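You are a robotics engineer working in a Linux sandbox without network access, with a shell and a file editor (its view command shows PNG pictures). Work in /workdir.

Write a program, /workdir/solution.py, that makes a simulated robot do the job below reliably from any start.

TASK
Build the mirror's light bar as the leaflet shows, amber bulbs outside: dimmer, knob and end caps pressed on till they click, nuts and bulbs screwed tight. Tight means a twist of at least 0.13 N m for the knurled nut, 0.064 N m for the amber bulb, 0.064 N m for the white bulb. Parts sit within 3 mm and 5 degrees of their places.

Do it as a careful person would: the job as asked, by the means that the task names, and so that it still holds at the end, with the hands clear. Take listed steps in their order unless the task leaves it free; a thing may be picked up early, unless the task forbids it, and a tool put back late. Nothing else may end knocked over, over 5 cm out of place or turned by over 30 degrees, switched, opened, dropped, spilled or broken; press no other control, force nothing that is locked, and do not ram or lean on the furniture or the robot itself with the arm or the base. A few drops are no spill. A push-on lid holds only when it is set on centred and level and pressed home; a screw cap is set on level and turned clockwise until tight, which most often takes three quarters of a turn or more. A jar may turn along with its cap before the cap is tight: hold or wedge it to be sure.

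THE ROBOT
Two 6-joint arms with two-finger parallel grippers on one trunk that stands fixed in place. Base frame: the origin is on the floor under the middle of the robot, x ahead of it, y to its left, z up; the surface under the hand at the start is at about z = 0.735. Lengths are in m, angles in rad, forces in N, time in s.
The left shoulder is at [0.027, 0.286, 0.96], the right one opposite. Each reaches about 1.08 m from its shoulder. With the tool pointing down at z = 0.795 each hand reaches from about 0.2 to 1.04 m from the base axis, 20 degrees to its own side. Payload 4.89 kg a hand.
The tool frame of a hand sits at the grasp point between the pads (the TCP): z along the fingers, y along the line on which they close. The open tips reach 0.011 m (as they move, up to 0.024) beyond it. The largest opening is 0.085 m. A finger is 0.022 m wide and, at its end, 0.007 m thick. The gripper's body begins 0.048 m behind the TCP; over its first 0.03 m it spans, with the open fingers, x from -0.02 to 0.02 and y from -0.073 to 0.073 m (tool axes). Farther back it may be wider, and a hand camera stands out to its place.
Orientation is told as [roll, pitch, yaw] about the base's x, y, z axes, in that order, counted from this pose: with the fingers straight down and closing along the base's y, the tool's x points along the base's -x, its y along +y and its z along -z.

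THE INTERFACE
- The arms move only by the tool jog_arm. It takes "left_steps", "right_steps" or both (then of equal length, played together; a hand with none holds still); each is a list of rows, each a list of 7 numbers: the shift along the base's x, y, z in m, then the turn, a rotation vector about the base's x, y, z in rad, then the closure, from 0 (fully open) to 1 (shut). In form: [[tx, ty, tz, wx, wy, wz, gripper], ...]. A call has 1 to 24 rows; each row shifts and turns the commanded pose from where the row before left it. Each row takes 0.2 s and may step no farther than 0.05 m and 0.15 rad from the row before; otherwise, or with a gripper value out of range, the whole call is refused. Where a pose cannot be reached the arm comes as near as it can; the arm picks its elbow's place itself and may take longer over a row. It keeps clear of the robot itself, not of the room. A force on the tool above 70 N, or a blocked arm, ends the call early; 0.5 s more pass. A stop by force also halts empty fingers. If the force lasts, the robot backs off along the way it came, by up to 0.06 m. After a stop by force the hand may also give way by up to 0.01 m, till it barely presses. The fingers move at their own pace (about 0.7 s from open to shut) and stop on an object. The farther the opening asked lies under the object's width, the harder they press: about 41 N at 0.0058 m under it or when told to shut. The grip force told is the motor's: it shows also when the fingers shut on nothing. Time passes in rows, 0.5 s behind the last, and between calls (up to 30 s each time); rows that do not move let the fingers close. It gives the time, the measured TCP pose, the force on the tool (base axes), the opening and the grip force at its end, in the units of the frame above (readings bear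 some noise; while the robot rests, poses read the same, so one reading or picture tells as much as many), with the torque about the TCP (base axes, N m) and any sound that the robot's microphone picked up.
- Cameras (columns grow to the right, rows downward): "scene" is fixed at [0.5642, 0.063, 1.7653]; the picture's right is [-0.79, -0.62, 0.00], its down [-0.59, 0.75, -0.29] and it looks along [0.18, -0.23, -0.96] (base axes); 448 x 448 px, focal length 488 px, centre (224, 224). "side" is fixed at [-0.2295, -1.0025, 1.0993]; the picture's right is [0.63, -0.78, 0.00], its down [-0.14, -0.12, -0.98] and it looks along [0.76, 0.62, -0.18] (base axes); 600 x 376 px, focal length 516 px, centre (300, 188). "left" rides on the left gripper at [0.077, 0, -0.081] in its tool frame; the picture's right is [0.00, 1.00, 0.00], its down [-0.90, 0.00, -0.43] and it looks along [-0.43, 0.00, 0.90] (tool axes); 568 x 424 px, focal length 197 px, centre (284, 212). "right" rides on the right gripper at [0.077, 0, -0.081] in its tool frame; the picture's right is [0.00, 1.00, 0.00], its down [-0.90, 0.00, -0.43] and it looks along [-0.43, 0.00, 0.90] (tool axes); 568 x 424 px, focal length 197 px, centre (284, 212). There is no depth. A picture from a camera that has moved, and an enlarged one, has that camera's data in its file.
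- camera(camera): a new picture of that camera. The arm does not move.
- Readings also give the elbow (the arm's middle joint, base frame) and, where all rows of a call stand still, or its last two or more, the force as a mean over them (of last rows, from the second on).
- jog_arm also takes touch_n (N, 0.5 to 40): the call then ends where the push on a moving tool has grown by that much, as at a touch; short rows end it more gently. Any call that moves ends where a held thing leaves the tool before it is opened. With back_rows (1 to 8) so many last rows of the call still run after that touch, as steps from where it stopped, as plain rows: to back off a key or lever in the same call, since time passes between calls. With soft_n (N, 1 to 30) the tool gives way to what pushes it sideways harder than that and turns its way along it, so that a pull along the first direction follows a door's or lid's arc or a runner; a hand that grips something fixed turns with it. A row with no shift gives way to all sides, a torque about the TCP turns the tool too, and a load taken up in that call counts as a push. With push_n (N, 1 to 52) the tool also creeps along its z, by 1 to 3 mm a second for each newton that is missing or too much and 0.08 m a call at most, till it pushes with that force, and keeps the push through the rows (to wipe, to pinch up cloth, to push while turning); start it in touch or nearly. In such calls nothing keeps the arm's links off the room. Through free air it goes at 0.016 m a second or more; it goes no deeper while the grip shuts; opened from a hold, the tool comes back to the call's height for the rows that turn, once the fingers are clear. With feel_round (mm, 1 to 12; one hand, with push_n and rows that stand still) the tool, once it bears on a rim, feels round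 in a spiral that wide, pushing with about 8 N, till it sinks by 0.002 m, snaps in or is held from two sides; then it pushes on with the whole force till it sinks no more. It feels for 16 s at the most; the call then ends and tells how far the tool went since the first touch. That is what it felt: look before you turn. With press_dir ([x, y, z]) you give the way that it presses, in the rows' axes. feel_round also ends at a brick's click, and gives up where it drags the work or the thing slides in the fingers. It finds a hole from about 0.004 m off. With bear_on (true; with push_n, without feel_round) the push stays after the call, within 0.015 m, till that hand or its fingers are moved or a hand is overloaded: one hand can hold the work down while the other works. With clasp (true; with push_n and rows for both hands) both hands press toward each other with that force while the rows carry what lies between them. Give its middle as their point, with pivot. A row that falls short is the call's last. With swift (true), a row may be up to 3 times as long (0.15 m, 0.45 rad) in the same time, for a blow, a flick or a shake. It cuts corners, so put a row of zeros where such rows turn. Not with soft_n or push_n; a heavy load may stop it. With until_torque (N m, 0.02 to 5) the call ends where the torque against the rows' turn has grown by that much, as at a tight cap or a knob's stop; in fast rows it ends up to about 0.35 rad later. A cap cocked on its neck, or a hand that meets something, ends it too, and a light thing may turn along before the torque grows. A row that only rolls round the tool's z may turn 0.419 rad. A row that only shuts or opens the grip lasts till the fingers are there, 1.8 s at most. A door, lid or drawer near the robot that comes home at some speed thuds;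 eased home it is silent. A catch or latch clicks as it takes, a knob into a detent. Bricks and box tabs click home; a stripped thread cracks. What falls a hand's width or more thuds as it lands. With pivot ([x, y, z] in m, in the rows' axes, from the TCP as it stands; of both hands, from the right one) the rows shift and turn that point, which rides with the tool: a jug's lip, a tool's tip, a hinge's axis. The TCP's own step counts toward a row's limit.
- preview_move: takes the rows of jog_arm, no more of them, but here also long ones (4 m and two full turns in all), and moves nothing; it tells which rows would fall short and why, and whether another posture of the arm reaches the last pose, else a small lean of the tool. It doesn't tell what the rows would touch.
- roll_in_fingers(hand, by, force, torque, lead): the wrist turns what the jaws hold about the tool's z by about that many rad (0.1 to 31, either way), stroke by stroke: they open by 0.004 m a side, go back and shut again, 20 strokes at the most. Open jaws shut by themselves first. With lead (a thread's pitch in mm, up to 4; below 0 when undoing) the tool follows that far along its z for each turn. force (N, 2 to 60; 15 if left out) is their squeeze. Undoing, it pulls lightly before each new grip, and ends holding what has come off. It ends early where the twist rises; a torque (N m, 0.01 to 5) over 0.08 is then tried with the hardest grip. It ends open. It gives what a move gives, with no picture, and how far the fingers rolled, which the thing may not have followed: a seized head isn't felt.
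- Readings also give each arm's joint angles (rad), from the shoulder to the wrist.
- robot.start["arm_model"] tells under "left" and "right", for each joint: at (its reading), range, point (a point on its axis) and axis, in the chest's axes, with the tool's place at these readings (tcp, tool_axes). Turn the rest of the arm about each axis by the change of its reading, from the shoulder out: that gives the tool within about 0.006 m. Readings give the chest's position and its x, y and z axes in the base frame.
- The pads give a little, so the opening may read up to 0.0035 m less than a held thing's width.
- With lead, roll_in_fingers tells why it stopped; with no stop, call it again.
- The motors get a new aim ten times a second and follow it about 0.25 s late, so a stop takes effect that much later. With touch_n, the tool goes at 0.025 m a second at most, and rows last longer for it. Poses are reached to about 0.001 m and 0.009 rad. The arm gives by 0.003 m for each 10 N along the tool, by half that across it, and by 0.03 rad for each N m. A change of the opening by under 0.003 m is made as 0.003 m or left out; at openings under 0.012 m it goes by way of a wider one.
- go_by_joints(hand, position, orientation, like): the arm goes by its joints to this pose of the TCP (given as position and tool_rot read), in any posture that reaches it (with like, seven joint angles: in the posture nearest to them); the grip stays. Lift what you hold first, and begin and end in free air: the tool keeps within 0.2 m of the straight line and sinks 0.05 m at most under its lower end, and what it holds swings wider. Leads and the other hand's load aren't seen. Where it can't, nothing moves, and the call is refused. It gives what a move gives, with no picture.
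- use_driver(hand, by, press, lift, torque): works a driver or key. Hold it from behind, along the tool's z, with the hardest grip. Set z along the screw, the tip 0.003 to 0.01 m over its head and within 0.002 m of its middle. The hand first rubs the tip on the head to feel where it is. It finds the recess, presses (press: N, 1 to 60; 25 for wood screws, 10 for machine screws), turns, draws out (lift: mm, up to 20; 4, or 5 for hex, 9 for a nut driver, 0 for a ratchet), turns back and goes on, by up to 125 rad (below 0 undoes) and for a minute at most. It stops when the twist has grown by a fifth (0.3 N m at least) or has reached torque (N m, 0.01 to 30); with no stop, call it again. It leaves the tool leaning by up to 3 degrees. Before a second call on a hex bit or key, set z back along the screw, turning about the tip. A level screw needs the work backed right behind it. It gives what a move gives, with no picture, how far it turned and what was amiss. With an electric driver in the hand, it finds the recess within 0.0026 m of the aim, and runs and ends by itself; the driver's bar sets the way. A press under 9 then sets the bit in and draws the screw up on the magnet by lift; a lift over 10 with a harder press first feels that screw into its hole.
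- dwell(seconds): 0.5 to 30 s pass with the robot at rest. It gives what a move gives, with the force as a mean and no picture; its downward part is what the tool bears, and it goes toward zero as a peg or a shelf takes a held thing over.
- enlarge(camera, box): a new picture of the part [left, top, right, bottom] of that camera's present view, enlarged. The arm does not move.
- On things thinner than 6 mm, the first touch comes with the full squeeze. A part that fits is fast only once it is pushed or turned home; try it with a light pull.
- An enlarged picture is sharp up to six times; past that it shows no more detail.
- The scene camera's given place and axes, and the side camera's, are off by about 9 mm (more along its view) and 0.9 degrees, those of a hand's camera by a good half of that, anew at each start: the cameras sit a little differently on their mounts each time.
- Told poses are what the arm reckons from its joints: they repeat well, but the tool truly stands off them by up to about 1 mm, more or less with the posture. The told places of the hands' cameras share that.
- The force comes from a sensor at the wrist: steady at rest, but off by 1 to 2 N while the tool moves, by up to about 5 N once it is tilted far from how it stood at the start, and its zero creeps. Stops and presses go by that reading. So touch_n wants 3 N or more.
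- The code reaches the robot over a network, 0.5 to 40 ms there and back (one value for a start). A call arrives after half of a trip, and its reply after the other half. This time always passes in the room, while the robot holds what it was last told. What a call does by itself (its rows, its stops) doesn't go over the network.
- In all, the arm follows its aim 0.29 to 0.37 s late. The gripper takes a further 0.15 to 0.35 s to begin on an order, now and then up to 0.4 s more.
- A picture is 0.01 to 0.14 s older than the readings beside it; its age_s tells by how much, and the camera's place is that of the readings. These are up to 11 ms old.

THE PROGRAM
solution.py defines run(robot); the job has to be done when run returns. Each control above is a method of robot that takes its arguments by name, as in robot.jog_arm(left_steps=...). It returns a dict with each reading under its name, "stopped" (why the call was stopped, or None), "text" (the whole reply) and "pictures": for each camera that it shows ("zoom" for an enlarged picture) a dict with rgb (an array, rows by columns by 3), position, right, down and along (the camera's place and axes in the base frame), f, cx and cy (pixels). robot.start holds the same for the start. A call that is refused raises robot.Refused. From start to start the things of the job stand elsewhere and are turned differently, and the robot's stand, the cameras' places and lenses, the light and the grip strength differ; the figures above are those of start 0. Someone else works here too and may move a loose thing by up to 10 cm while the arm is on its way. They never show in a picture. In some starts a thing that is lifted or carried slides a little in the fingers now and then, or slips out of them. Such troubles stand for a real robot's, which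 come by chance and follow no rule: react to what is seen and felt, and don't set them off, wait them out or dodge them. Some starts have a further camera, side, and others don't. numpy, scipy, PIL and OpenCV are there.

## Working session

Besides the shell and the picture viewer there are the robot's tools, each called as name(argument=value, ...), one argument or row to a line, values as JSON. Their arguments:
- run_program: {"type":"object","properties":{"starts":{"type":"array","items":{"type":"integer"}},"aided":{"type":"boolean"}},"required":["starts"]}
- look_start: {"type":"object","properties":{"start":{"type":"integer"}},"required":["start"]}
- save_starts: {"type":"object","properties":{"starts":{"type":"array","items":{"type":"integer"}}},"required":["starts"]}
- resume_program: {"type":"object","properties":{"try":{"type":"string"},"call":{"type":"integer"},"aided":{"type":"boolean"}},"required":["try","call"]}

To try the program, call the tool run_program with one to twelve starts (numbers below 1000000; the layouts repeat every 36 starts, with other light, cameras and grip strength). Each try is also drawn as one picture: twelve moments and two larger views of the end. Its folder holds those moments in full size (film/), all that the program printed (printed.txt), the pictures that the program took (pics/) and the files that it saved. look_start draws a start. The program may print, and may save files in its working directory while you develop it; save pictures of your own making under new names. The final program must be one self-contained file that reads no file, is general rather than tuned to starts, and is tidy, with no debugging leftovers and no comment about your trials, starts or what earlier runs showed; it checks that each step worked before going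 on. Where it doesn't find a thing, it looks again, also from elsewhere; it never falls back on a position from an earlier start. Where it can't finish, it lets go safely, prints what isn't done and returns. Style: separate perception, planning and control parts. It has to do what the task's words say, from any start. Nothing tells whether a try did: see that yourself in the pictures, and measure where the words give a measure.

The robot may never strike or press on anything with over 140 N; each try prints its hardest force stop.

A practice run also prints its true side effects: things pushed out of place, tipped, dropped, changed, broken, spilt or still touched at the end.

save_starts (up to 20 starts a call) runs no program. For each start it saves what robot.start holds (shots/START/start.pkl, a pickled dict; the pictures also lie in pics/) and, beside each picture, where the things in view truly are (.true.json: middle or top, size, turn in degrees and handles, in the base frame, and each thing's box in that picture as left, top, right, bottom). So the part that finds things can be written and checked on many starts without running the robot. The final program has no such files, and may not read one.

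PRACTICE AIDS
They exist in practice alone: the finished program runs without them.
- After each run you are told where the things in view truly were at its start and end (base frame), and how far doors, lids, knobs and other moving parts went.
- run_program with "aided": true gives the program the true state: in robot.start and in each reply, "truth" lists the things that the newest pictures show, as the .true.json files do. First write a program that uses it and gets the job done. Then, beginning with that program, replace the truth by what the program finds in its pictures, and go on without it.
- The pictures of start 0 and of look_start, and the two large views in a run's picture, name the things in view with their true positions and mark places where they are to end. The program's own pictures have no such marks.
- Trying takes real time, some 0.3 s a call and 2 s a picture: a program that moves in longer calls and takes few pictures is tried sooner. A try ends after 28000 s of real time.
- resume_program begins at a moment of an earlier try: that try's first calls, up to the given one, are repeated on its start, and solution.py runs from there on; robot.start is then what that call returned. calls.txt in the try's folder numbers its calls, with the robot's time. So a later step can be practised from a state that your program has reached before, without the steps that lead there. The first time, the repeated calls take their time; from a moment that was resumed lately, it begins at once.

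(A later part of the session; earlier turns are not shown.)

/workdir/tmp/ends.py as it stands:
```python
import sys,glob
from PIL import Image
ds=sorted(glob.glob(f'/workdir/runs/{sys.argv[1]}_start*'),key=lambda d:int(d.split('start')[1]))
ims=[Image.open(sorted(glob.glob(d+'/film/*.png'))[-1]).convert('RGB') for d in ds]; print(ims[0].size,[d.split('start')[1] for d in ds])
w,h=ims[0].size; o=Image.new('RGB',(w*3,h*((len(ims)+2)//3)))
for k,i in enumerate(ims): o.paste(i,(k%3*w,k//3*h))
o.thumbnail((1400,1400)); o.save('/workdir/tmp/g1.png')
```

```bash
cd /workdir && cmp solution.py tmp/solution_final_068.py && echo same && python3 tmp/ends.py 068
```

```text
same
(640, 400) ['78', '79', '81', '82', '108', '109']
```

View /workdir/tmp/g1.png

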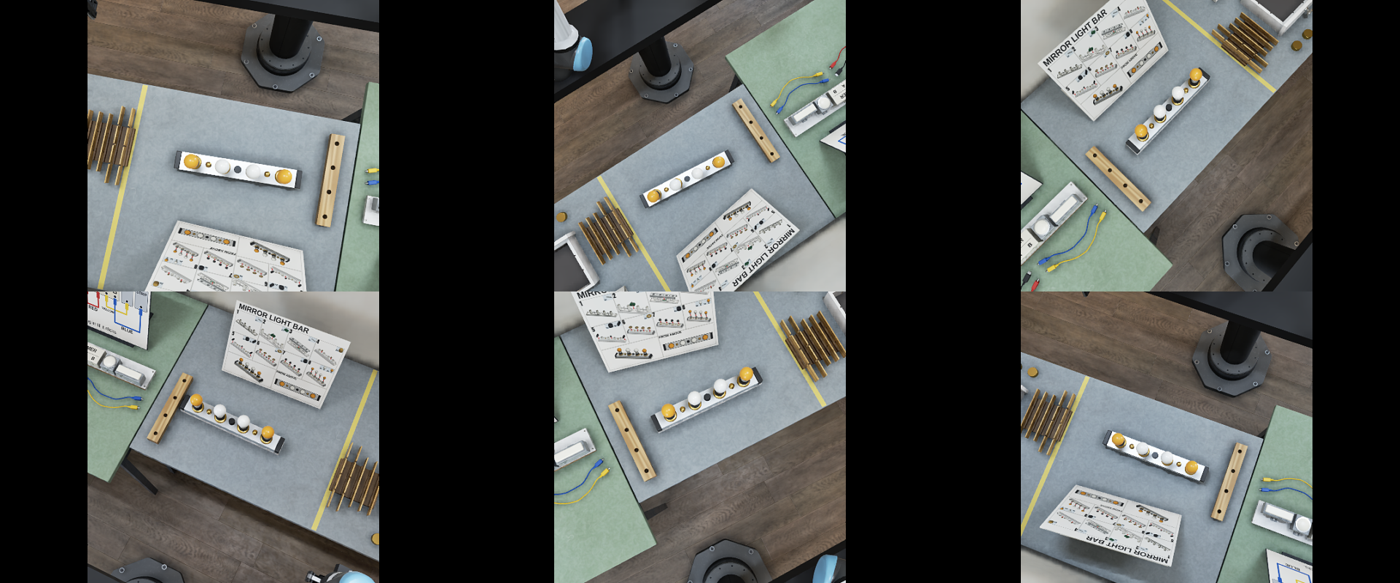

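run_program(
  starts=[110,111,112,113,114,115],
)

```text
start 110: the program ran to its end; ended at 1681 s after 506 calls; force stops 0; side effects: none; picture: runs/069_start110/film.png
truly, at the start (base frame, m): lamp rail middle [0.766, -0.17, 0.77], turned -86.0 degrees; steel cover middle [0.895, -0.151, 0.748], turned -92.0 degrees; brass rosette middle [0.616, 0.064, 0.74], turned -92.0 degrees; lamp sleeve middle [0.589, -0.174, 0.746], turned -135.0 degrees; brass rosette middle [0.632, -0.017, 0.74], turned -95.0 degrees; lamp sleeve middle [0.682, -0.289, 0.746], turned -50.0 degrees; brass rosette middle [0.655, -0.113, 0.74], turned 85.0 degrees; lamp sleeve middle [0.809, -0.469, 0.746], turned 155.0 degrees; brass rosette middle [0.584, -0.099, 0.74], turned -3.0 degrees; lamp sleeve middle [1.015, -0.424, 0.746], turned -17.0 degrees; dimmer module middle [0.67, -0.446, 0.75], turned -176.0 degrees; knurled nut middle [0.689, -0.187, 0.743], turned 14.0 degrees; end cap middle [0.871, 0.077, 0.749], turned -87.0 degrees; knurled nut middle [0.615, -0.341, 0.743], turned 169.0 degrees; end cap middle [0.864, -0.388, 0.743], turned -177.0 degrees; dimmer knob middle [0.639, -0.386, 0.743], turned -81.0 degrees
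truly, at the end (base frame, m): lamp rail middle [0.767, -0.172, 0.77], turned -86.0 degrees; steel cover middle [0.767, -0.171, 0.763], turned -86.0 degrees; brass rosette middle [0.758, -0.029, 0.781], turned 42.0 degrees; lamp sleeve middle [0.758, -0.029, 0.797], turned -43.0 degrees; brass rosette middle [0.763, -0.124, 0.781], turned -137.0 degrees; lamp sleeve middle [0.764, -0.124, 0.797], turned 105.0 degrees; brass rosette middle [0.777, -0.314, 0.781], turned 114.0 degrees; lamp sleeve middle [0.776, -0.314, 0.797], turned -130.0 degrees; brass rosette middle [0.77, -0.219, 0.781], turned -41.0 degrees; lamp sleeve middle [0.77, -0.219, 0.797], turned 2.0 degrees; dimmer module middle [0.768, -0.172, 0.77], turned -86.0 degrees; knurled nut middle [0.761, -0.077, 0.784], turned 87.0 degrees; end cap middle [0.754, 0.025, 0.764], turned -86.0 degrees; knurled nut middle [0.773, -0.267, 0.784], turned -110.0 degrees; end cap middle [0.78, -0.369, 0.764], turned 93.0 degrees; dimmer knob middle [0.768, -0.172, 0.787], turned -159.0 degrees
The light bar is built.

start 111: the program ran to its end; ended at 1699 s after 520 calls; force stops 0; side effects: none; picture: runs/069_start111/film.png
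truly, at the start (base frame, m): lamp rail middle [0.734, -0.289, 0.77], turned -89.0 degrees; steel cover middle [0.817, -0.294, 0.748], turned -91.0 degrees; brass rosette middle [0.55, -0.087, 0.74], turned -107.0 degrees; lamp sleeve middle [0.553, -0.522, 0.746], turned -117.0 degrees; brass rosette middle [0.639, -0.035, 0.74], turned 61.0 degrees; lamp sleeve middle [0.65, -0.535, 0.746], turned 72.0 degrees; brass rosette middle [0.529, -0.217, 0.74], turned 9.0 degrees; lamp sleeve middle [0.928, -0.601, 0.746], turned -39.0 degrees; brass rosette middle [0.6, -0.438, 0.74], turned -99.0 degrees; lamp sleeve middle [0.888, -0.298, 0.746], turned -114.0 degrees; dimmer module middle [0.652, -0.354, 0.75], turned 112.0 degrees; knurled nut middle [0.809, -0.538, 0.743], turned 46.0 degrees; end cap middle [0.816, -0.042, 0.749], turned -65.0 degrees; knurled nut middle [0.668, -0.177, 0.743], turned 163.0 degrees; end cap middle [0.727, -0.568, 0.743], turned 175.0 degrees; dimmer knob middle [0.58, -0.28, 0.743], turned -152.0 degrees
truly, at the end (base frame, m): lamp rail middle [0.732, -0.286, 0.77], turned -88.0 degrees; steel cover middle [0.732, -0.287, 0.763], turned -89.0 degrees; brass rosette middle [0.731, -0.239, 0.781], turned -122.0 degrees; lamp sleeve middle [0.731, -0.239, 0.797], turned -163.0 degrees; brass rosette middle [0.729, -0.144, 0.781], turned -179.0 degrees; lamp sleeve middle [0.734, -0.334, 0.797], turned 102.0 degrees; brass rosette middle [0.734, -0.334, 0.781], turned -92.0 degrees; lamp sleeve middle [0.737, -0.429, 0.797], turned 36.0 degrees; brass rosette middle [0.736, -0.429, 0.781], turned -100.0 degrees; lamp sleeve middle [0.729, -0.144, 0.797], turned -68.0 degrees; dimmer module middle [0.733, -0.286, 0.77], turned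 -88.0 degrees; knurled nut middle [0.735, -0.381, 0.784], turned -28.0 degrees; end cap middle [0.727, -0.089, 0.764], turned 92.0 degrees; knurled nut middle [0.73, -0.191, 0.784], turned -134.0 degrees; end cap middle [0.738, -0.484, 0.764], turned 92.0 degrees; dimmer knob middle [0.733, -0.286, 0.787], turned 105.0 degrees
The light bar is built.

start 112: the program ran to its end; ended at 1903 s after 586 calls; force stops 0; side effects: none; picture: runs/069_start112/film.png
truly, at the start (base frame, m): lamp rail middle [0.705, -0.21, 0.77], turned -90.0 degrees; steel cover middle [0.819, -0.21, 0.748], turned -91.0 degrees; brass rosette middle [0.561, 0.017, 0.74], turned -69.0 degrees; lamp sleeve middle [0.637, -0.217, 0.746], turned 86.0 degrees; brass rosette middle [0.493, -0.1, 0.74], turned -59.0 degrees; lamp sleeve middle [0.539, -0.535, 0.746], turned 116.0 degrees; brass rosette middle [0.564, -0.186, 0.74], turned -37.0 degrees; lamp sleeve middle [0.646, -0.535, 0.746], turned 152.0 degrees; brass rosette middle [0.531, -0.275, 0.74], turned 15.0 degrees; lamp sleeve middle [0.696, -0.466, 0.746], turned -82.0 degrees; dimmer module middle [0.852, -0.482, 0.75], turned -25.0 degrees; knurled nut middle [0.552, -0.593, 0.743], turned 105.0 degrees; end cap middle [0.807, 0.011, 0.749], turned -82.0 degrees; knurled nut middle [0.606, -0.386, 0.743], turned -114.0 degrees; end cap middle [0.934, -0.513, 0.743], turned -36.0 degrees; dimmer knob middle [0.571, -0.334, 0.743], turned 10.0 degrees
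truly, at the end (base frame, m): lamp rail middle [0.707, -0.212, 0.77], turned -90.0 degrees; steel cover middle [0.707, -0.212, 0.763], turned -90.0 degrees; brass rosette middle [0.706, -0.069, 0.781], turned -36.0 degrees; lamp sleeve middle [0.707, -0.07, 0.797], turned 170.0 degrees; brass rosette middle [0.706, -0.165, 0.781], turned -88.0 degrees; lamp sleeve middle [0.707, -0.26, 0.797], turned -150.0 degrees; brass rosette middle [0.707, -0.259, 0.781], turned -112.0 degrees; lamp sleeve middle [0.707, -0.354, 0.797], turned 107.0 degrees; brass rosette middle [0.708, -0.354, 0.781], turned 15.0 degrees; lamp sleeve middle [0.706, -0.164, 0.797], turned -23.0 degrees; dimmer module middle [0.707, -0.212, 0.77], turned -90.0 degrees; knurled nut middle [0.707, -0.307, 0.784], turned 51.0 degrees; end cap middle [0.706, -0.015, 0.764], turned -90.0 degrees; knurled nut middle [0.707, -0.117, 0.784], turned 50.0 degrees; end cap middle [0.708, -0.41, 0.764], turned -90.0 degrees; dimmer knob middle [0.707, -0.212, 0.787], turned 124.0 degrees
Setback: the sleeve is not where it was.
The light bar is built.

start 113: the program ran to its end; ended at 1955 s after 626 calls; force stops 0; side effects: none; picture: runs/069_start113/film.png
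truly, at the start (base frame, m): lamp rail middle [0.83, -0.265, 0.77], turned -90.0 degrees; steel cover middle [0.922, -0.217, 0.748], turned 89.0 degrees; brass rosette middle [0.682, -0.102, 0.74], turned -73.0 degrees; lamp sleeve middle [1.034, -0.433, 0.746], turned 0.0 degrees; brass rosette middle [0.716, -0.272, 0.74], turned 112.0 degrees; lamp sleeve middle [0.714, -0.489, 0.746], turned -173.0 degrees; brass rosette middle [0.72, -0.179, 0.74], turned 151.0 degrees; lamp sleeve middle [0.605, -0.347, 0.746], turned -129.0 degrees; brass rosette middle [0.695, -0.422, 0.74], turned -21.0 degrees; lamp sleeve middle [0.974, -0.532, 0.746], turned -104.0 degrees; dimmer module middle [0.644, -0.656, 0.75], turned 168.0 degrees; knurled nut middle [0.75, -0.339, 0.743], turned 177.0 degrees; end cap middle [0.992, 0.011, 0.743], turned 166.0 degrees; knurled nut middle [0.713, -0.33, 0.743], turned -98.0 degrees; end cap middle [0.787, -0.528, 0.743], turned -112.0 degrees; dimmer knob middle [0.998, -0.632, 0.743], turned 155.0 degrees
truly, at the end (base frame, m): lamp rail middle [0.829, -0.261, 0.77], turned -90.0 degrees; steel cover middle [0.829, -0.262, 0.763], turned 90.0 degrees; brass rosette middle [0.829, -0.119, 0.781], turned -120.0 degrees; lamp sleeve middle [0.829, -0.214, 0.797], turned -3.0 degrees; brass rosette middle [0.829, -0.309, 0.781], turned -9.0 degrees; lamp sleeve middle [0.829, -0.309, 0.797], turned -86.0 degrees; brass rosette middle [0.829, -0.214, 0.781], turned 44.0 degrees; lamp sleeve middle [0.829, -0.119, 0.797], turned -102.0 degrees; brass rosette middle [0.829, -0.404, 0.781], turned -139.0 degrees; lamp sleeve middle [0.83, -0.404, 0.797], turned -101.0 degrees; dimmer module middle [0.83, -0.261, 0.77], turned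 90.0 degrees; knurled nut middle [0.83, -0.356, 0.784], turned 172.0 degrees; end cap middle [0.829, -0.064, 0.764], turned -90.0 degrees; knurled nut middle [0.829, -0.166, 0.784], turned 168.0 degrees; end cap middle [0.83, -0.459, 0.764], turned 90.0 degrees; dimmer knob middle [0.83, -0.261, 0.787], turned 91.0 degrees
Setback: the cap is not between the fingers.
The light bar is built.

start 114: the program ran to its end; ended at 1772 s after 541 calls; force stops 0; side effects: none; picture: runs/069_start114/film.png
truly, at the start (base frame, m): lamp rail middle [0.718, -0.116, 0.77], turned -88.0 degrees; steel cover middle [0.841, -0.114, 0.748], turned -83.0 degrees; brass rosette middle [0.611, 0.041, 0.74], turned 114.0 degrees; lamp sleeve middle [0.762, -0.428, 0.746], turned 76.0 degrees; brass rosette middle [0.632, -0.069, 0.74], turned -164.0 degrees; lamp sleeve middle [0.517, -0.503, 0.746], turned 40.0 degrees; brass rosette middle [0.548, -0.094, 0.74], turned 139.0 degrees; lamp sleeve middle [0.541, -0.391, 0.746], turned -141.0 degrees; brass rosette middle [0.593, -0.173, 0.74], turned -11.0 degrees; lamp sleeve middle [0.606, -0.296, 0.746], turned 175.0 degrees; dimmer module middle [0.671, -0.413, 0.75], turned 15.0 degrees; knurled nut middle [0.645, -0.342, 0.743], turned -95.0 degrees; end cap middle [0.831, 0.127, 0.749], turned -71.0 degrees; knurled nut middle [0.813, -0.446, 0.743], turned -4.0 degrees; end cap middle [0.58, -0.237, 0.743], turned -97.0 degrees; dimmer knob middle [0.767, -0.374, 0.743], turned -161.0 degrees
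truly, at the end (base frame, m): lamp rail middle [0.719, -0.117, 0.77], turned -88.0 degrees; steel cover middle [0.718, -0.116, 0.763], turned -88.0 degrees; brass rosette middle [0.714, 0.026, 0.781], turned -106.0 degrees; lamp sleeve middle [0.721, -0.164, 0.797], turned 180.0 degrees; brass rosette middle [0.717, -0.069, 0.781], turned -56.0 degrees; lamp sleeve middle [0.724, -0.258, 0.797], turned 149.0 degrees; brass rosette middle [0.721, -0.164, 0.781], turned -175.0 degrees; lamp sleeve middle [0.717, -0.069, 0.797], turned -170.0 degrees; brass rosette middle [0.724, -0.259, 0.781], turned -141.0 degrees; lamp sleeve middle [0.714, 0.026, 0.797], turned -17.0 degrees; dimmer module middle [0.719, -0.117, 0.77], turned 92.0 degrees; knurled nut middle [0.716, -0.022, 0.784], turned -107.0 degrees; end cap middle [0.712, 0.081, 0.764], turned -89.0 degrees; knurled nut middle [0.722, -0.212, 0.784], turned 1.0 degrees; end cap middle [0.726, -0.314, 0.764], turned 92.0 degrees; dimmer knob middle [0.719, -0.117, 0.787], turned 140.0 degrees
The light bar is built.

start 115: the program ran to its end; ended at 1894 s after 590 calls; force stops 0; side effects: none; picture: runs/069_start115/film.png
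truly, at the start (base frame, m): lamp rail middle [0.756, -0.22, 0.77], turned 85.0 degrees; steel cover middle [0.885, -0.164, 0.748], turned 88.0 degrees; brass rosette middle [0.644, 0.01, 0.74], turned -89.0 degrees; lamp sleeve middle [0.624, -0.081, 0.746], turned -69.0 degrees; brass rosette middle [0.566, 0.041, 0.74], turned 84.0 degrees; lamp sleeve middle [0.583, -0.38, 0.746], turned 173.0 degrees; brass rosette middle [0.588, -0.216, 0.74], turned -119.0 degrees; lamp sleeve middle [0.75, -0.49, 0.746], turned 8.0 degrees; brass rosette middle [0.739, 0.031, 0.74], turned -169.0 degrees; lamp sleeve middle [0.891, -0.432, 0.746], turned 148.0 degrees; dimmer module middle [0.634, -0.299, 0.75], turned 133.0 degrees; knurled nut middle [0.578, -0.548, 0.743], turned 0.0 degrees; end cap middle [0.778, 0.207, 0.743], turned -77.0 degrees; knurled nut middle [0.836, -0.405, 0.743], turned 57.0 degrees; end cap middle [0.649, -0.379, 0.743], turned 67.0 degrees; dimmer knob middle [0.958, -0.462, 0.743], turned 112.0 degrees
truly, at the end (base frame, m): lamp rail middle [0.754, -0.219, 0.77], turned 85.0 degrees; steel cover middle [0.755, -0.219, 0.763], turned 85.0 degrees; brass rosette middle [0.749, -0.266, 0.781], turned 95.0 degrees; lamp sleeve middle [0.767, -0.077, 0.797], turned 0.0 degrees; brass rosette middle [0.767, -0.077, 0.781], turned -170.0 degrees; lamp sleeve middle [0.758, -0.172, 0.797], turned -75.0 degrees; brass rosette middle [0.741, -0.361, 0.781], turned -158.0 degrees; lamp sleeve middle [0.741, -0.361, 0.797], turned 22.0 degrees; brass rosette middle [0.758, -0.172, 0.781], turned 156.0 degrees; lamp sleeve middle [0.749, -0.266, 0.797], turned -127.0 degrees; dimmer module middle [0.755, -0.219, 0.77], turned 85.0 degrees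; knurled nut middle [0.746, -0.314, 0.784], turned -48.0 degrees; end cap middle [0.772, -0.023, 0.764], turned 85.0 degrees; knurled nut middle [0.763, -0.125, 0.784], turned 45.0 degrees; end cap middle [0.737, -0.416, 0.764], turned -95.0 degrees; dimmer knob middle [0.755, -0.219, 0.787], turned 128.0 degrees
The light bar is built.
```

```bash
cd /workdir && python3 tmp/ends.py 069 && for s in 110 111 112 113 114 115; do echo "== $s"; cat runs/069_start$s/printed.txt | tail -5; done; ls runs/069_start110 runs/069_start110/film; cat tmp/ends.py
```

```text
(640, 400) ['110', '111', '112', '113', '114', '115']
== 110
The light bar is built.
== 111
The light bar is built.
== 112
Setback: the sleeve is not where it was.
The light bar is built.
== 113
Setback: the cap is not between the fingers.
The light bar is built.
== 114
The light bar is built.
== 115
The light bar is built.
runs/069_start110:
calls.txt
film
film.png
pics
printed.txt
solution.py

runs/069_start110/film:
00_0s.png
01_24s.png
02_65s.png
03_119s.png
04_155s.png
05_279s.png
06_412s.png
07_670s.png
08_829s.png
09_1022s.png
10_1543s.png
11_1681s.png
import sys,glob
from PIL import Image
ds=sorted(glob.glob(f'/workdir/runs/{sys.argv[1]}_start*'),key=lambda d:int(d.split('start')[1]))
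ims=[Image.open(sorted(glob.glob(d+'/film/*.png'))[-1]).convert('RGB') for d in ds]; print(ims[0].size,[d.split('start')[1] for d in ds])
w,h=ims[0].size; o=Image.new('RGB',(w*3,h*((len(ims)+2)//3)))
for k,i in enumerate(ims): o.paste(i,(k%3*w,k//3*h))
o.thumbnail((1400,1400)); o.save('/workdir/tmp/g1.png')
```

View /workdir/tmp/g1.png

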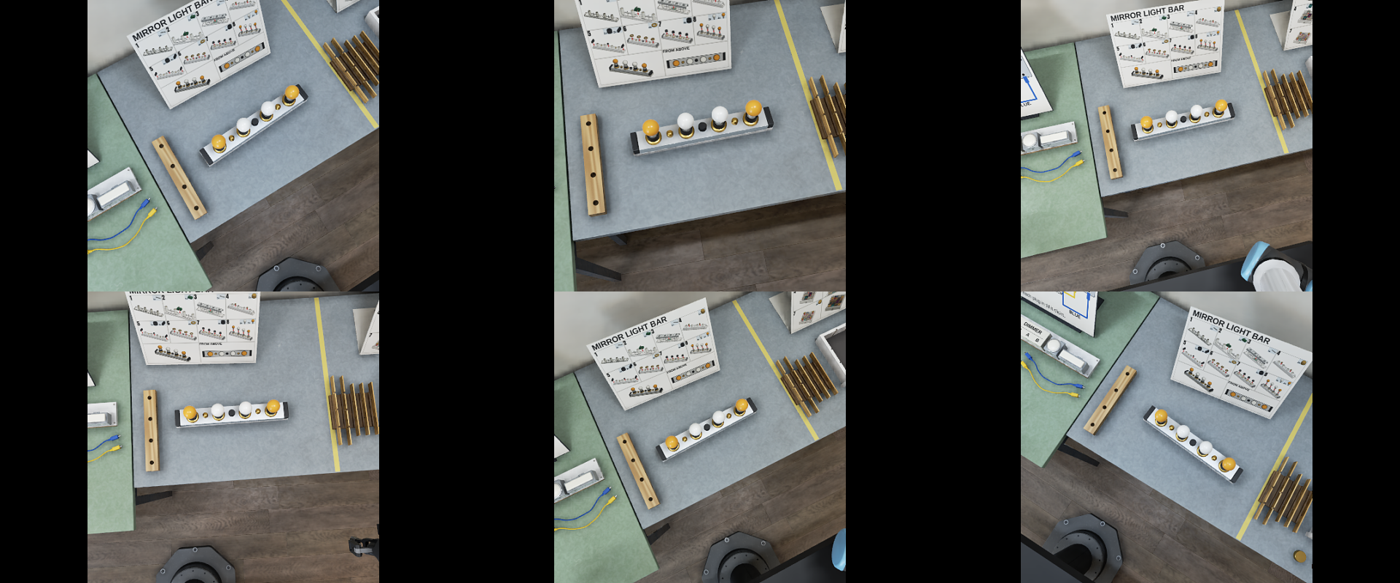

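```bash
cd /workdir && cmp solution.py runs/069_start110/solution.py && cmp solution.py runs/068_start78/solution.py && echo "same file"; wc -l solution.py; grep -n -i -E "truth|open\(|pickle|imwrite|\.save\(|debug|trial|TODO|start [0-9]|run [0-9]|earlier run|os\.environ|import " solution.py; echo; grep -n "print(" solution.py; echo; sed -n 1,60p solution.py; python3 -m pyflakes solution.py 2>&1 | head
```

```text
same file
2493 solution.py
6:import copy
7:import itertools
8:import re
9:from collections import Counter
10:from contextlib import contextmanager
11:from dataclasses import dataclass, field, replace
12:from functools import cached_property, lru_cache
14:import cv2
15:import numpy as np
16:from scipy.ndimage import binary_fill_holes, grey_opening
17:from scipy.optimize import least_squares
18:from scipy.spatial import ConvexHull
19:from scipy.spatial.transform import Rotation

602:    def footprint(self, points):
1033:        cells = BENCH.footprint(solid.points)
2269:            self.scene.firm &= ~BENCH.footprint(apply(goal, move.thing.shape.points))
2439:        print(f"Setback: {setback}.")
2493:    print("Not done: " + ", ".join(map(str, job.open_seats)) + "." if job.open_seats else "The light bar is built.")

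"""Build the mirror's light bar with two arms.

The file has four parts: the kit's geometry, perception, planning and control; the job's steps come last.
Lengths are in metres, angles in radians, poses are 4 x 4 matrices in the robot's base frame.
"""
import copy
import itertools
import re
from collections import Counter
from contextlib import contextmanager
from dataclasses import dataclass, field, replace
from functools import cached_property, lru_cache

import cv2
import numpy as np
from scipy.ndimage import binary_fill_holes, grey_opening
from scipy.optimize import least_squares
from scipy.spatial import ConvexHull
from scipy.spatial.transform import Rotation

MM = 0.001
DEG = np.pi / 180
TABLE = 0.735
EX, EY, UP = np.eye(3)
DOWN = np.diag([-1.0, 1.0, -1.0])
YAWS = np.arange(24) * 15 * DEG
HANDS = ("right", "left")


class Setback(Exception):
    """A step did not work, but may be tried again."""


def unit(v):
    v = np.asarray(v, float)
    return v / np.maximum(np.linalg.norm(v, axis=-1, keepdims=True), 1e-12)


def turn(vector):
    return Rotation.from_rotvec(vector).as_matrix()


def turn_vector(matrix):
    return Rotation.from_matrix(matrix[:3, :3]).as_rotvec()


def pose(position=(0, 0, 0), axes=None):
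    T = np.eye(4)
    T[:3, 3] = position
    if axes is not None:
        T[:3, :3] = axes
    return T


def nudge(x):
    """The pose of a shift x[:3] and a turn x[3:6]."""
    return pose(x[:3], turn(x[3:6]))


def inverse(T):
python3.13: No module named pyflakes
```

```bash
cd /workdir && head -c 1200 runs/069_start110/calls.txt; echo; echo ...; grep -n "roll_in" runs/069_start110/calls.txt | cut -c1-420 | tail -30; grep -n "def screw" -A60 solution.py | head -110
```

```text
1 3.4 s jog_arm
2 5.0 s jog_arm
3 5.0 s enlarge
4 7.5 s jog_arm
5 7.5 s enlarge
6 9.8 s jog_arm
7 9.8 s enlarge
8 12.4 s jog_arm
9 12.4 s enlarge
10 14.9 s jog_arm
11 14.9 s enlarge
12 19.1 s jog_arm
13 24.2 s jog_arm
14 24.2 s enlarge
15 26.7 s jog_arm
16 26.7 s enlarge
17 28.7 s jog_arm
18 28.7 s enlarge
19 31.0 s jog_arm
20 31.0 s enlarge
21 33.4 s jog_arm
22 33.4 s enlarge
23 37.4 s jog_arm
24 37.4 s enlarge
25 40.6 s jog_arm
26 40.7 s enlarge
27 43.9 s jog_arm
28 43.9 s enlarge
29 47.4 s jog_arm
30 47.4 s enlarge
31 52.9 s jog_arm
32 53.7 s jog_arm
33 58.1 s jog_arm
34 58.1 s enlarge
35 61.3 s jog_arm
36 61.3 s enlarge
37 64.6 s jog_arm
38 64.6 s enlarge
39 68.0 s jog_arm
40 68.1 s enlarge
41 99.5 s jog_arm
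42 103.3 s jog_arm
43 103.4 s enlarge
44 106.3 s jog_arm
45 108.9 s jog_arm
46 110.9 s jog_arm
47 112.5 s jog_arm
48 118.0 s jog_arm
49 118.0 s enlarge
50 119.5 s jog_arm
51 121.0 s jog_arm
52 122.5 s jog_arm
53 123.9 s jog_arm
54 125.6 s jog_arm
55 130.9 s jog_arm
56 130.9 s enlarge
57 134.1 s jog_arm
58 136.9 s jog_arm
59 139.1 s jog_arm
60 140.7 s jog_arm
61 144.2 s jog_arm
62 144.2 s enlarge
63 146.6 s jog_arm
64 146.6 s enlarge
65 147.6 s jog_arm
66 149.1 s jog_arm
67 
...
130:130 481.5 s roll_in_fingers
131:131 541.9 s roll_in_fingers
132:132 564.6 s roll_in_fingers
133:133 570.5 s roll_in_fingers
134:134 582.8 s roll_in_fingers
135:135 595.6 s roll_in_fingers
397:397 1129.1 s roll_in_fingers
398:398 1135.4 s roll_in_fingers
399:399 1141.7 s roll_in_fingers
400:400 1147.7 s roll_in_fingers
401:401 1161.0 s roll_in_fingers
402:402 1174.7 s roll_in_fingers
430:430 1295.6 s roll_in_fingers
431:431 1301.2 s roll_in_fingers
432:432 1307.2 s roll_in_fingers
433:433 1313.2 s roll_in_fingers
434:434 1326.1 s roll_in_fingers
435:435 1339.2 s roll_in_fingers
465:465 1464.5 s roll_in_fingers
466:466 1470.8 s roll_in_fingers
467:467 1477.1 s roll_in_fingers
468:468 1483.4 s roll_in_fingers
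469:469 1489.1 s roll_in_fingers
470:470 1510.3 s roll_in_fingers
497:497 1630.1 s roll_in_fingers
498:498 1636.1 s roll_in_fingers
499:499 1642.1 s roll_in_fingers
500:500 1648.1 s roll_in_fingers
501:501 1653.8 s roll_in_fingers
502:502 1673.7 s roll_in_fingers
1865:def screwing_grip(arms, space, thing):
1866-    """The best grip from straight above on a part that stands on its thread."""
1867-    for move in picks(arms, space, thing, UP):
1868-        if move.grasp[2, 2] < -0.999 and np.hypot(*move.grasp[:2, 3]) < MM:
1869-            return move
1870-    raise Setback(f"no hand can turn the {thing.kind}")
1871-
1872-
1873-# ======================================================================================================================
1874-# CONTROL
1875-# ======================================================================================================================
1876-
1877-WIDE_BOX = [95, 36, 473, 318]
1878-SQUEEZE = 0.008  # how far under a part's width the fingers are asked to go
1879-GIVE = 0.0003  # how far the arm yields for each newton
1880-TOUCH = 4.0
1881-
1882-
1883-class Link:
1884-    """The robot, with its newest readings and what is known of its cameras' mounts."""
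1885-
1886-    def __init__(self, robot):
1887-        self.robot, self.reply = robot, robot.start
1888-        self.mounts = {name: CAMERA_ON_TOOL for name in HANDS}
1889-        self.clicked = False  # whether the part that is being fitted has clicked home
1890-
1891-    def move(self, control, **arguments):
1892-        """Work a control. Gives the reason for an early stop, or None."""
1893-        try:
1894-            self.reply = getattr(self.robot, control)(**arguments)
1895-        except self.robot.Refused as refusal:
1896-            raise Setback(f"the robot refused {control}: {refusal}") from None
1897-        for sound in re.findall("snap|click|pop", str(self.reply.get("heard"))):
1898-            self.clicked = sound != "pop"
1899-        return self.reply["stopped"]
1900-
1901-
1902-class Hand:
1903-    """One arm with its gripper and camera. While it holds a part, at the pose `held`, `move` is the move under way."""
1904-
1905-    def __init__(self, link, name):
1906-        self.link, self.name = link, name
1907-        self.arm = Arm(link.robot.start, name)
1908-        self.side = 1 if name == "left" else -1
1909-        self.asked = FULL_OPENING
1910-        self.move = self.held = self.gains = None
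1911-
1912-    def reading(self, what):
1913-        return np.array(self.link.reply[f"{self.name}_{what}"], float)
1914-
1915-    @property
1916-    def tool(self):
1917-        return pose(self.reading("position"), Rotation.from_euler("xyz", self.reading("tool_rot")).as_matrix() @ DOWN)
1918-
1919-    @property
1920-    def opening(self):
1921-        return float(self.reading("opening"))
1922-
1923-    @property
1924-    def body(self):
1925-        """Points on the gripper and on its load, in the tool's frame."""
--
2018:    def screw(self, fitting, length):
2019-        """Run the held part down so many mm of thread. Gives whether it came tight; the fingers end open.
2020-
2021-        The last strokes are short, lest the rail turn along.
2022-        """
2023-        self.move = None
2024-        free_run = 2 * np.pi * (length / fitting.lead - 0.42)
2025-        for _ in range(20):
2026-            stop = self.link.move("roll_in_fingers", hand=self.name, by=float(np.clip(free_run, 0.5, 25)),
2027-                                  force=fitting.squeeze, torque=fitting.torque, lead=fitting.lead)
2028-            self.asked = self.opening
2029-            if "torque asked" in str(stop):
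2030-                return True
2031-            if "nothing" in str(stop):
2032-                raise Setback("the fingers have lost the part that they were turning")
2033-            free_run -= self.link.reply["fingers rolled"]
2034-        return False
2035-
2036-    def look(self, box=WIDE_BOX):
2037-        picture = self.link.robot.enlarge(camera=self.name, box=box)["pictures"]["zoom"]
2038-        if self.gains is None:  # the first look is down at the middle of the bench
2039-            self.gains = white_balance(picture["rgb"])
2040-        return View(picture, self.gains, self.name, self.tool, self.opening, self.link.mounts)
2041-
2042-
2043-# Where the hands look over the bench from: x, y and the tool's tilt.
2044-STATIONS = {"right": [(0.65, -0.28, 0), (0.65, -0.56, 0), (0.70, -0.80, 0), (0.84, -0.52, -0.15), (0.82, -0.24, -0.15)],
2045-            "left": [(0.65, 0.0, 0), (0.65, 0.28, 0), (0.72, 0.48, 0), (0.84, 0.26, -0.15), (0.80, 0.0, -0.15)]}
2046-
2047-
2048-class Lookout:
2049-    """Moves the hands' cameras about and keeps the scene up to date."""
2050-
2051-    def __init__(self, hands, scene):
2052-        self.hands, self.scene = hands, scene
2053-        self.surveys = 0
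2054-        self.calibrated = False
2055-
2056-    def space(self, without=()):
2057-        return Space(self.scene.heights(without))
2058-
2059-    def look_from(self, hand, tool, space):
2060-        for other in self.hands.values():
2061-            if other is not hand:
2062-                other.park(space)
2063-        hand.travel(tool, space)
2064-        return hand.look()
2065-
```

```bash
cd /workdir && grep -n -i "torque" solution.py | cut -c1-170; for d in runs/068_start* runs/069_start*; do echo "$d: $(tr '\n' '|' < $d/printed.txt)"; done; python3 -c "import ast;ast.parse(open('solution.py').read());print('parses')"
```

```text
1462:    torque: float = 0.0
1474:    "nut": Fitting(11, 8, 1, thread=5, lead=0.8, torque=0.18, squeeze=20),
1479:    "bulb": Fitting(20, 14, 76, thread=8.4, lead=2.8, torque=0.1, squeeze=8),
2027:                                  force=fitting.squeeze, torque=fitting.torque, lead=fitting.lead)
2029:            if "torque asked" in str(stop):
runs/068_start108: Setback: the dimmer is not where it was.|The light bar is built.|
runs/068_start109: The light bar is built.|
runs/068_start78: Setback: the dimmer is not between the fingers.|Setback: the cover is not between the fingers.|Setback: the white bulb is not where it was.|The light bar is built.|
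runs/068_start79: The light bar is built.|
runs/068_start81: The light bar is built.|
runs/068_start82: The light bar is built.|
runs/069_start110: The light bar is built.|
runs/069_start111: The light bar is built.|
runs/069_start112: Setback: the sleeve is not where it was.|The light bar is built.|
runs/069_start113: Setback: the cap is not between the fingers.|The light bar is built.|
runs/069_start114: The light bar is built.|
runs/069_start115: The light bar is built.|
parses
```

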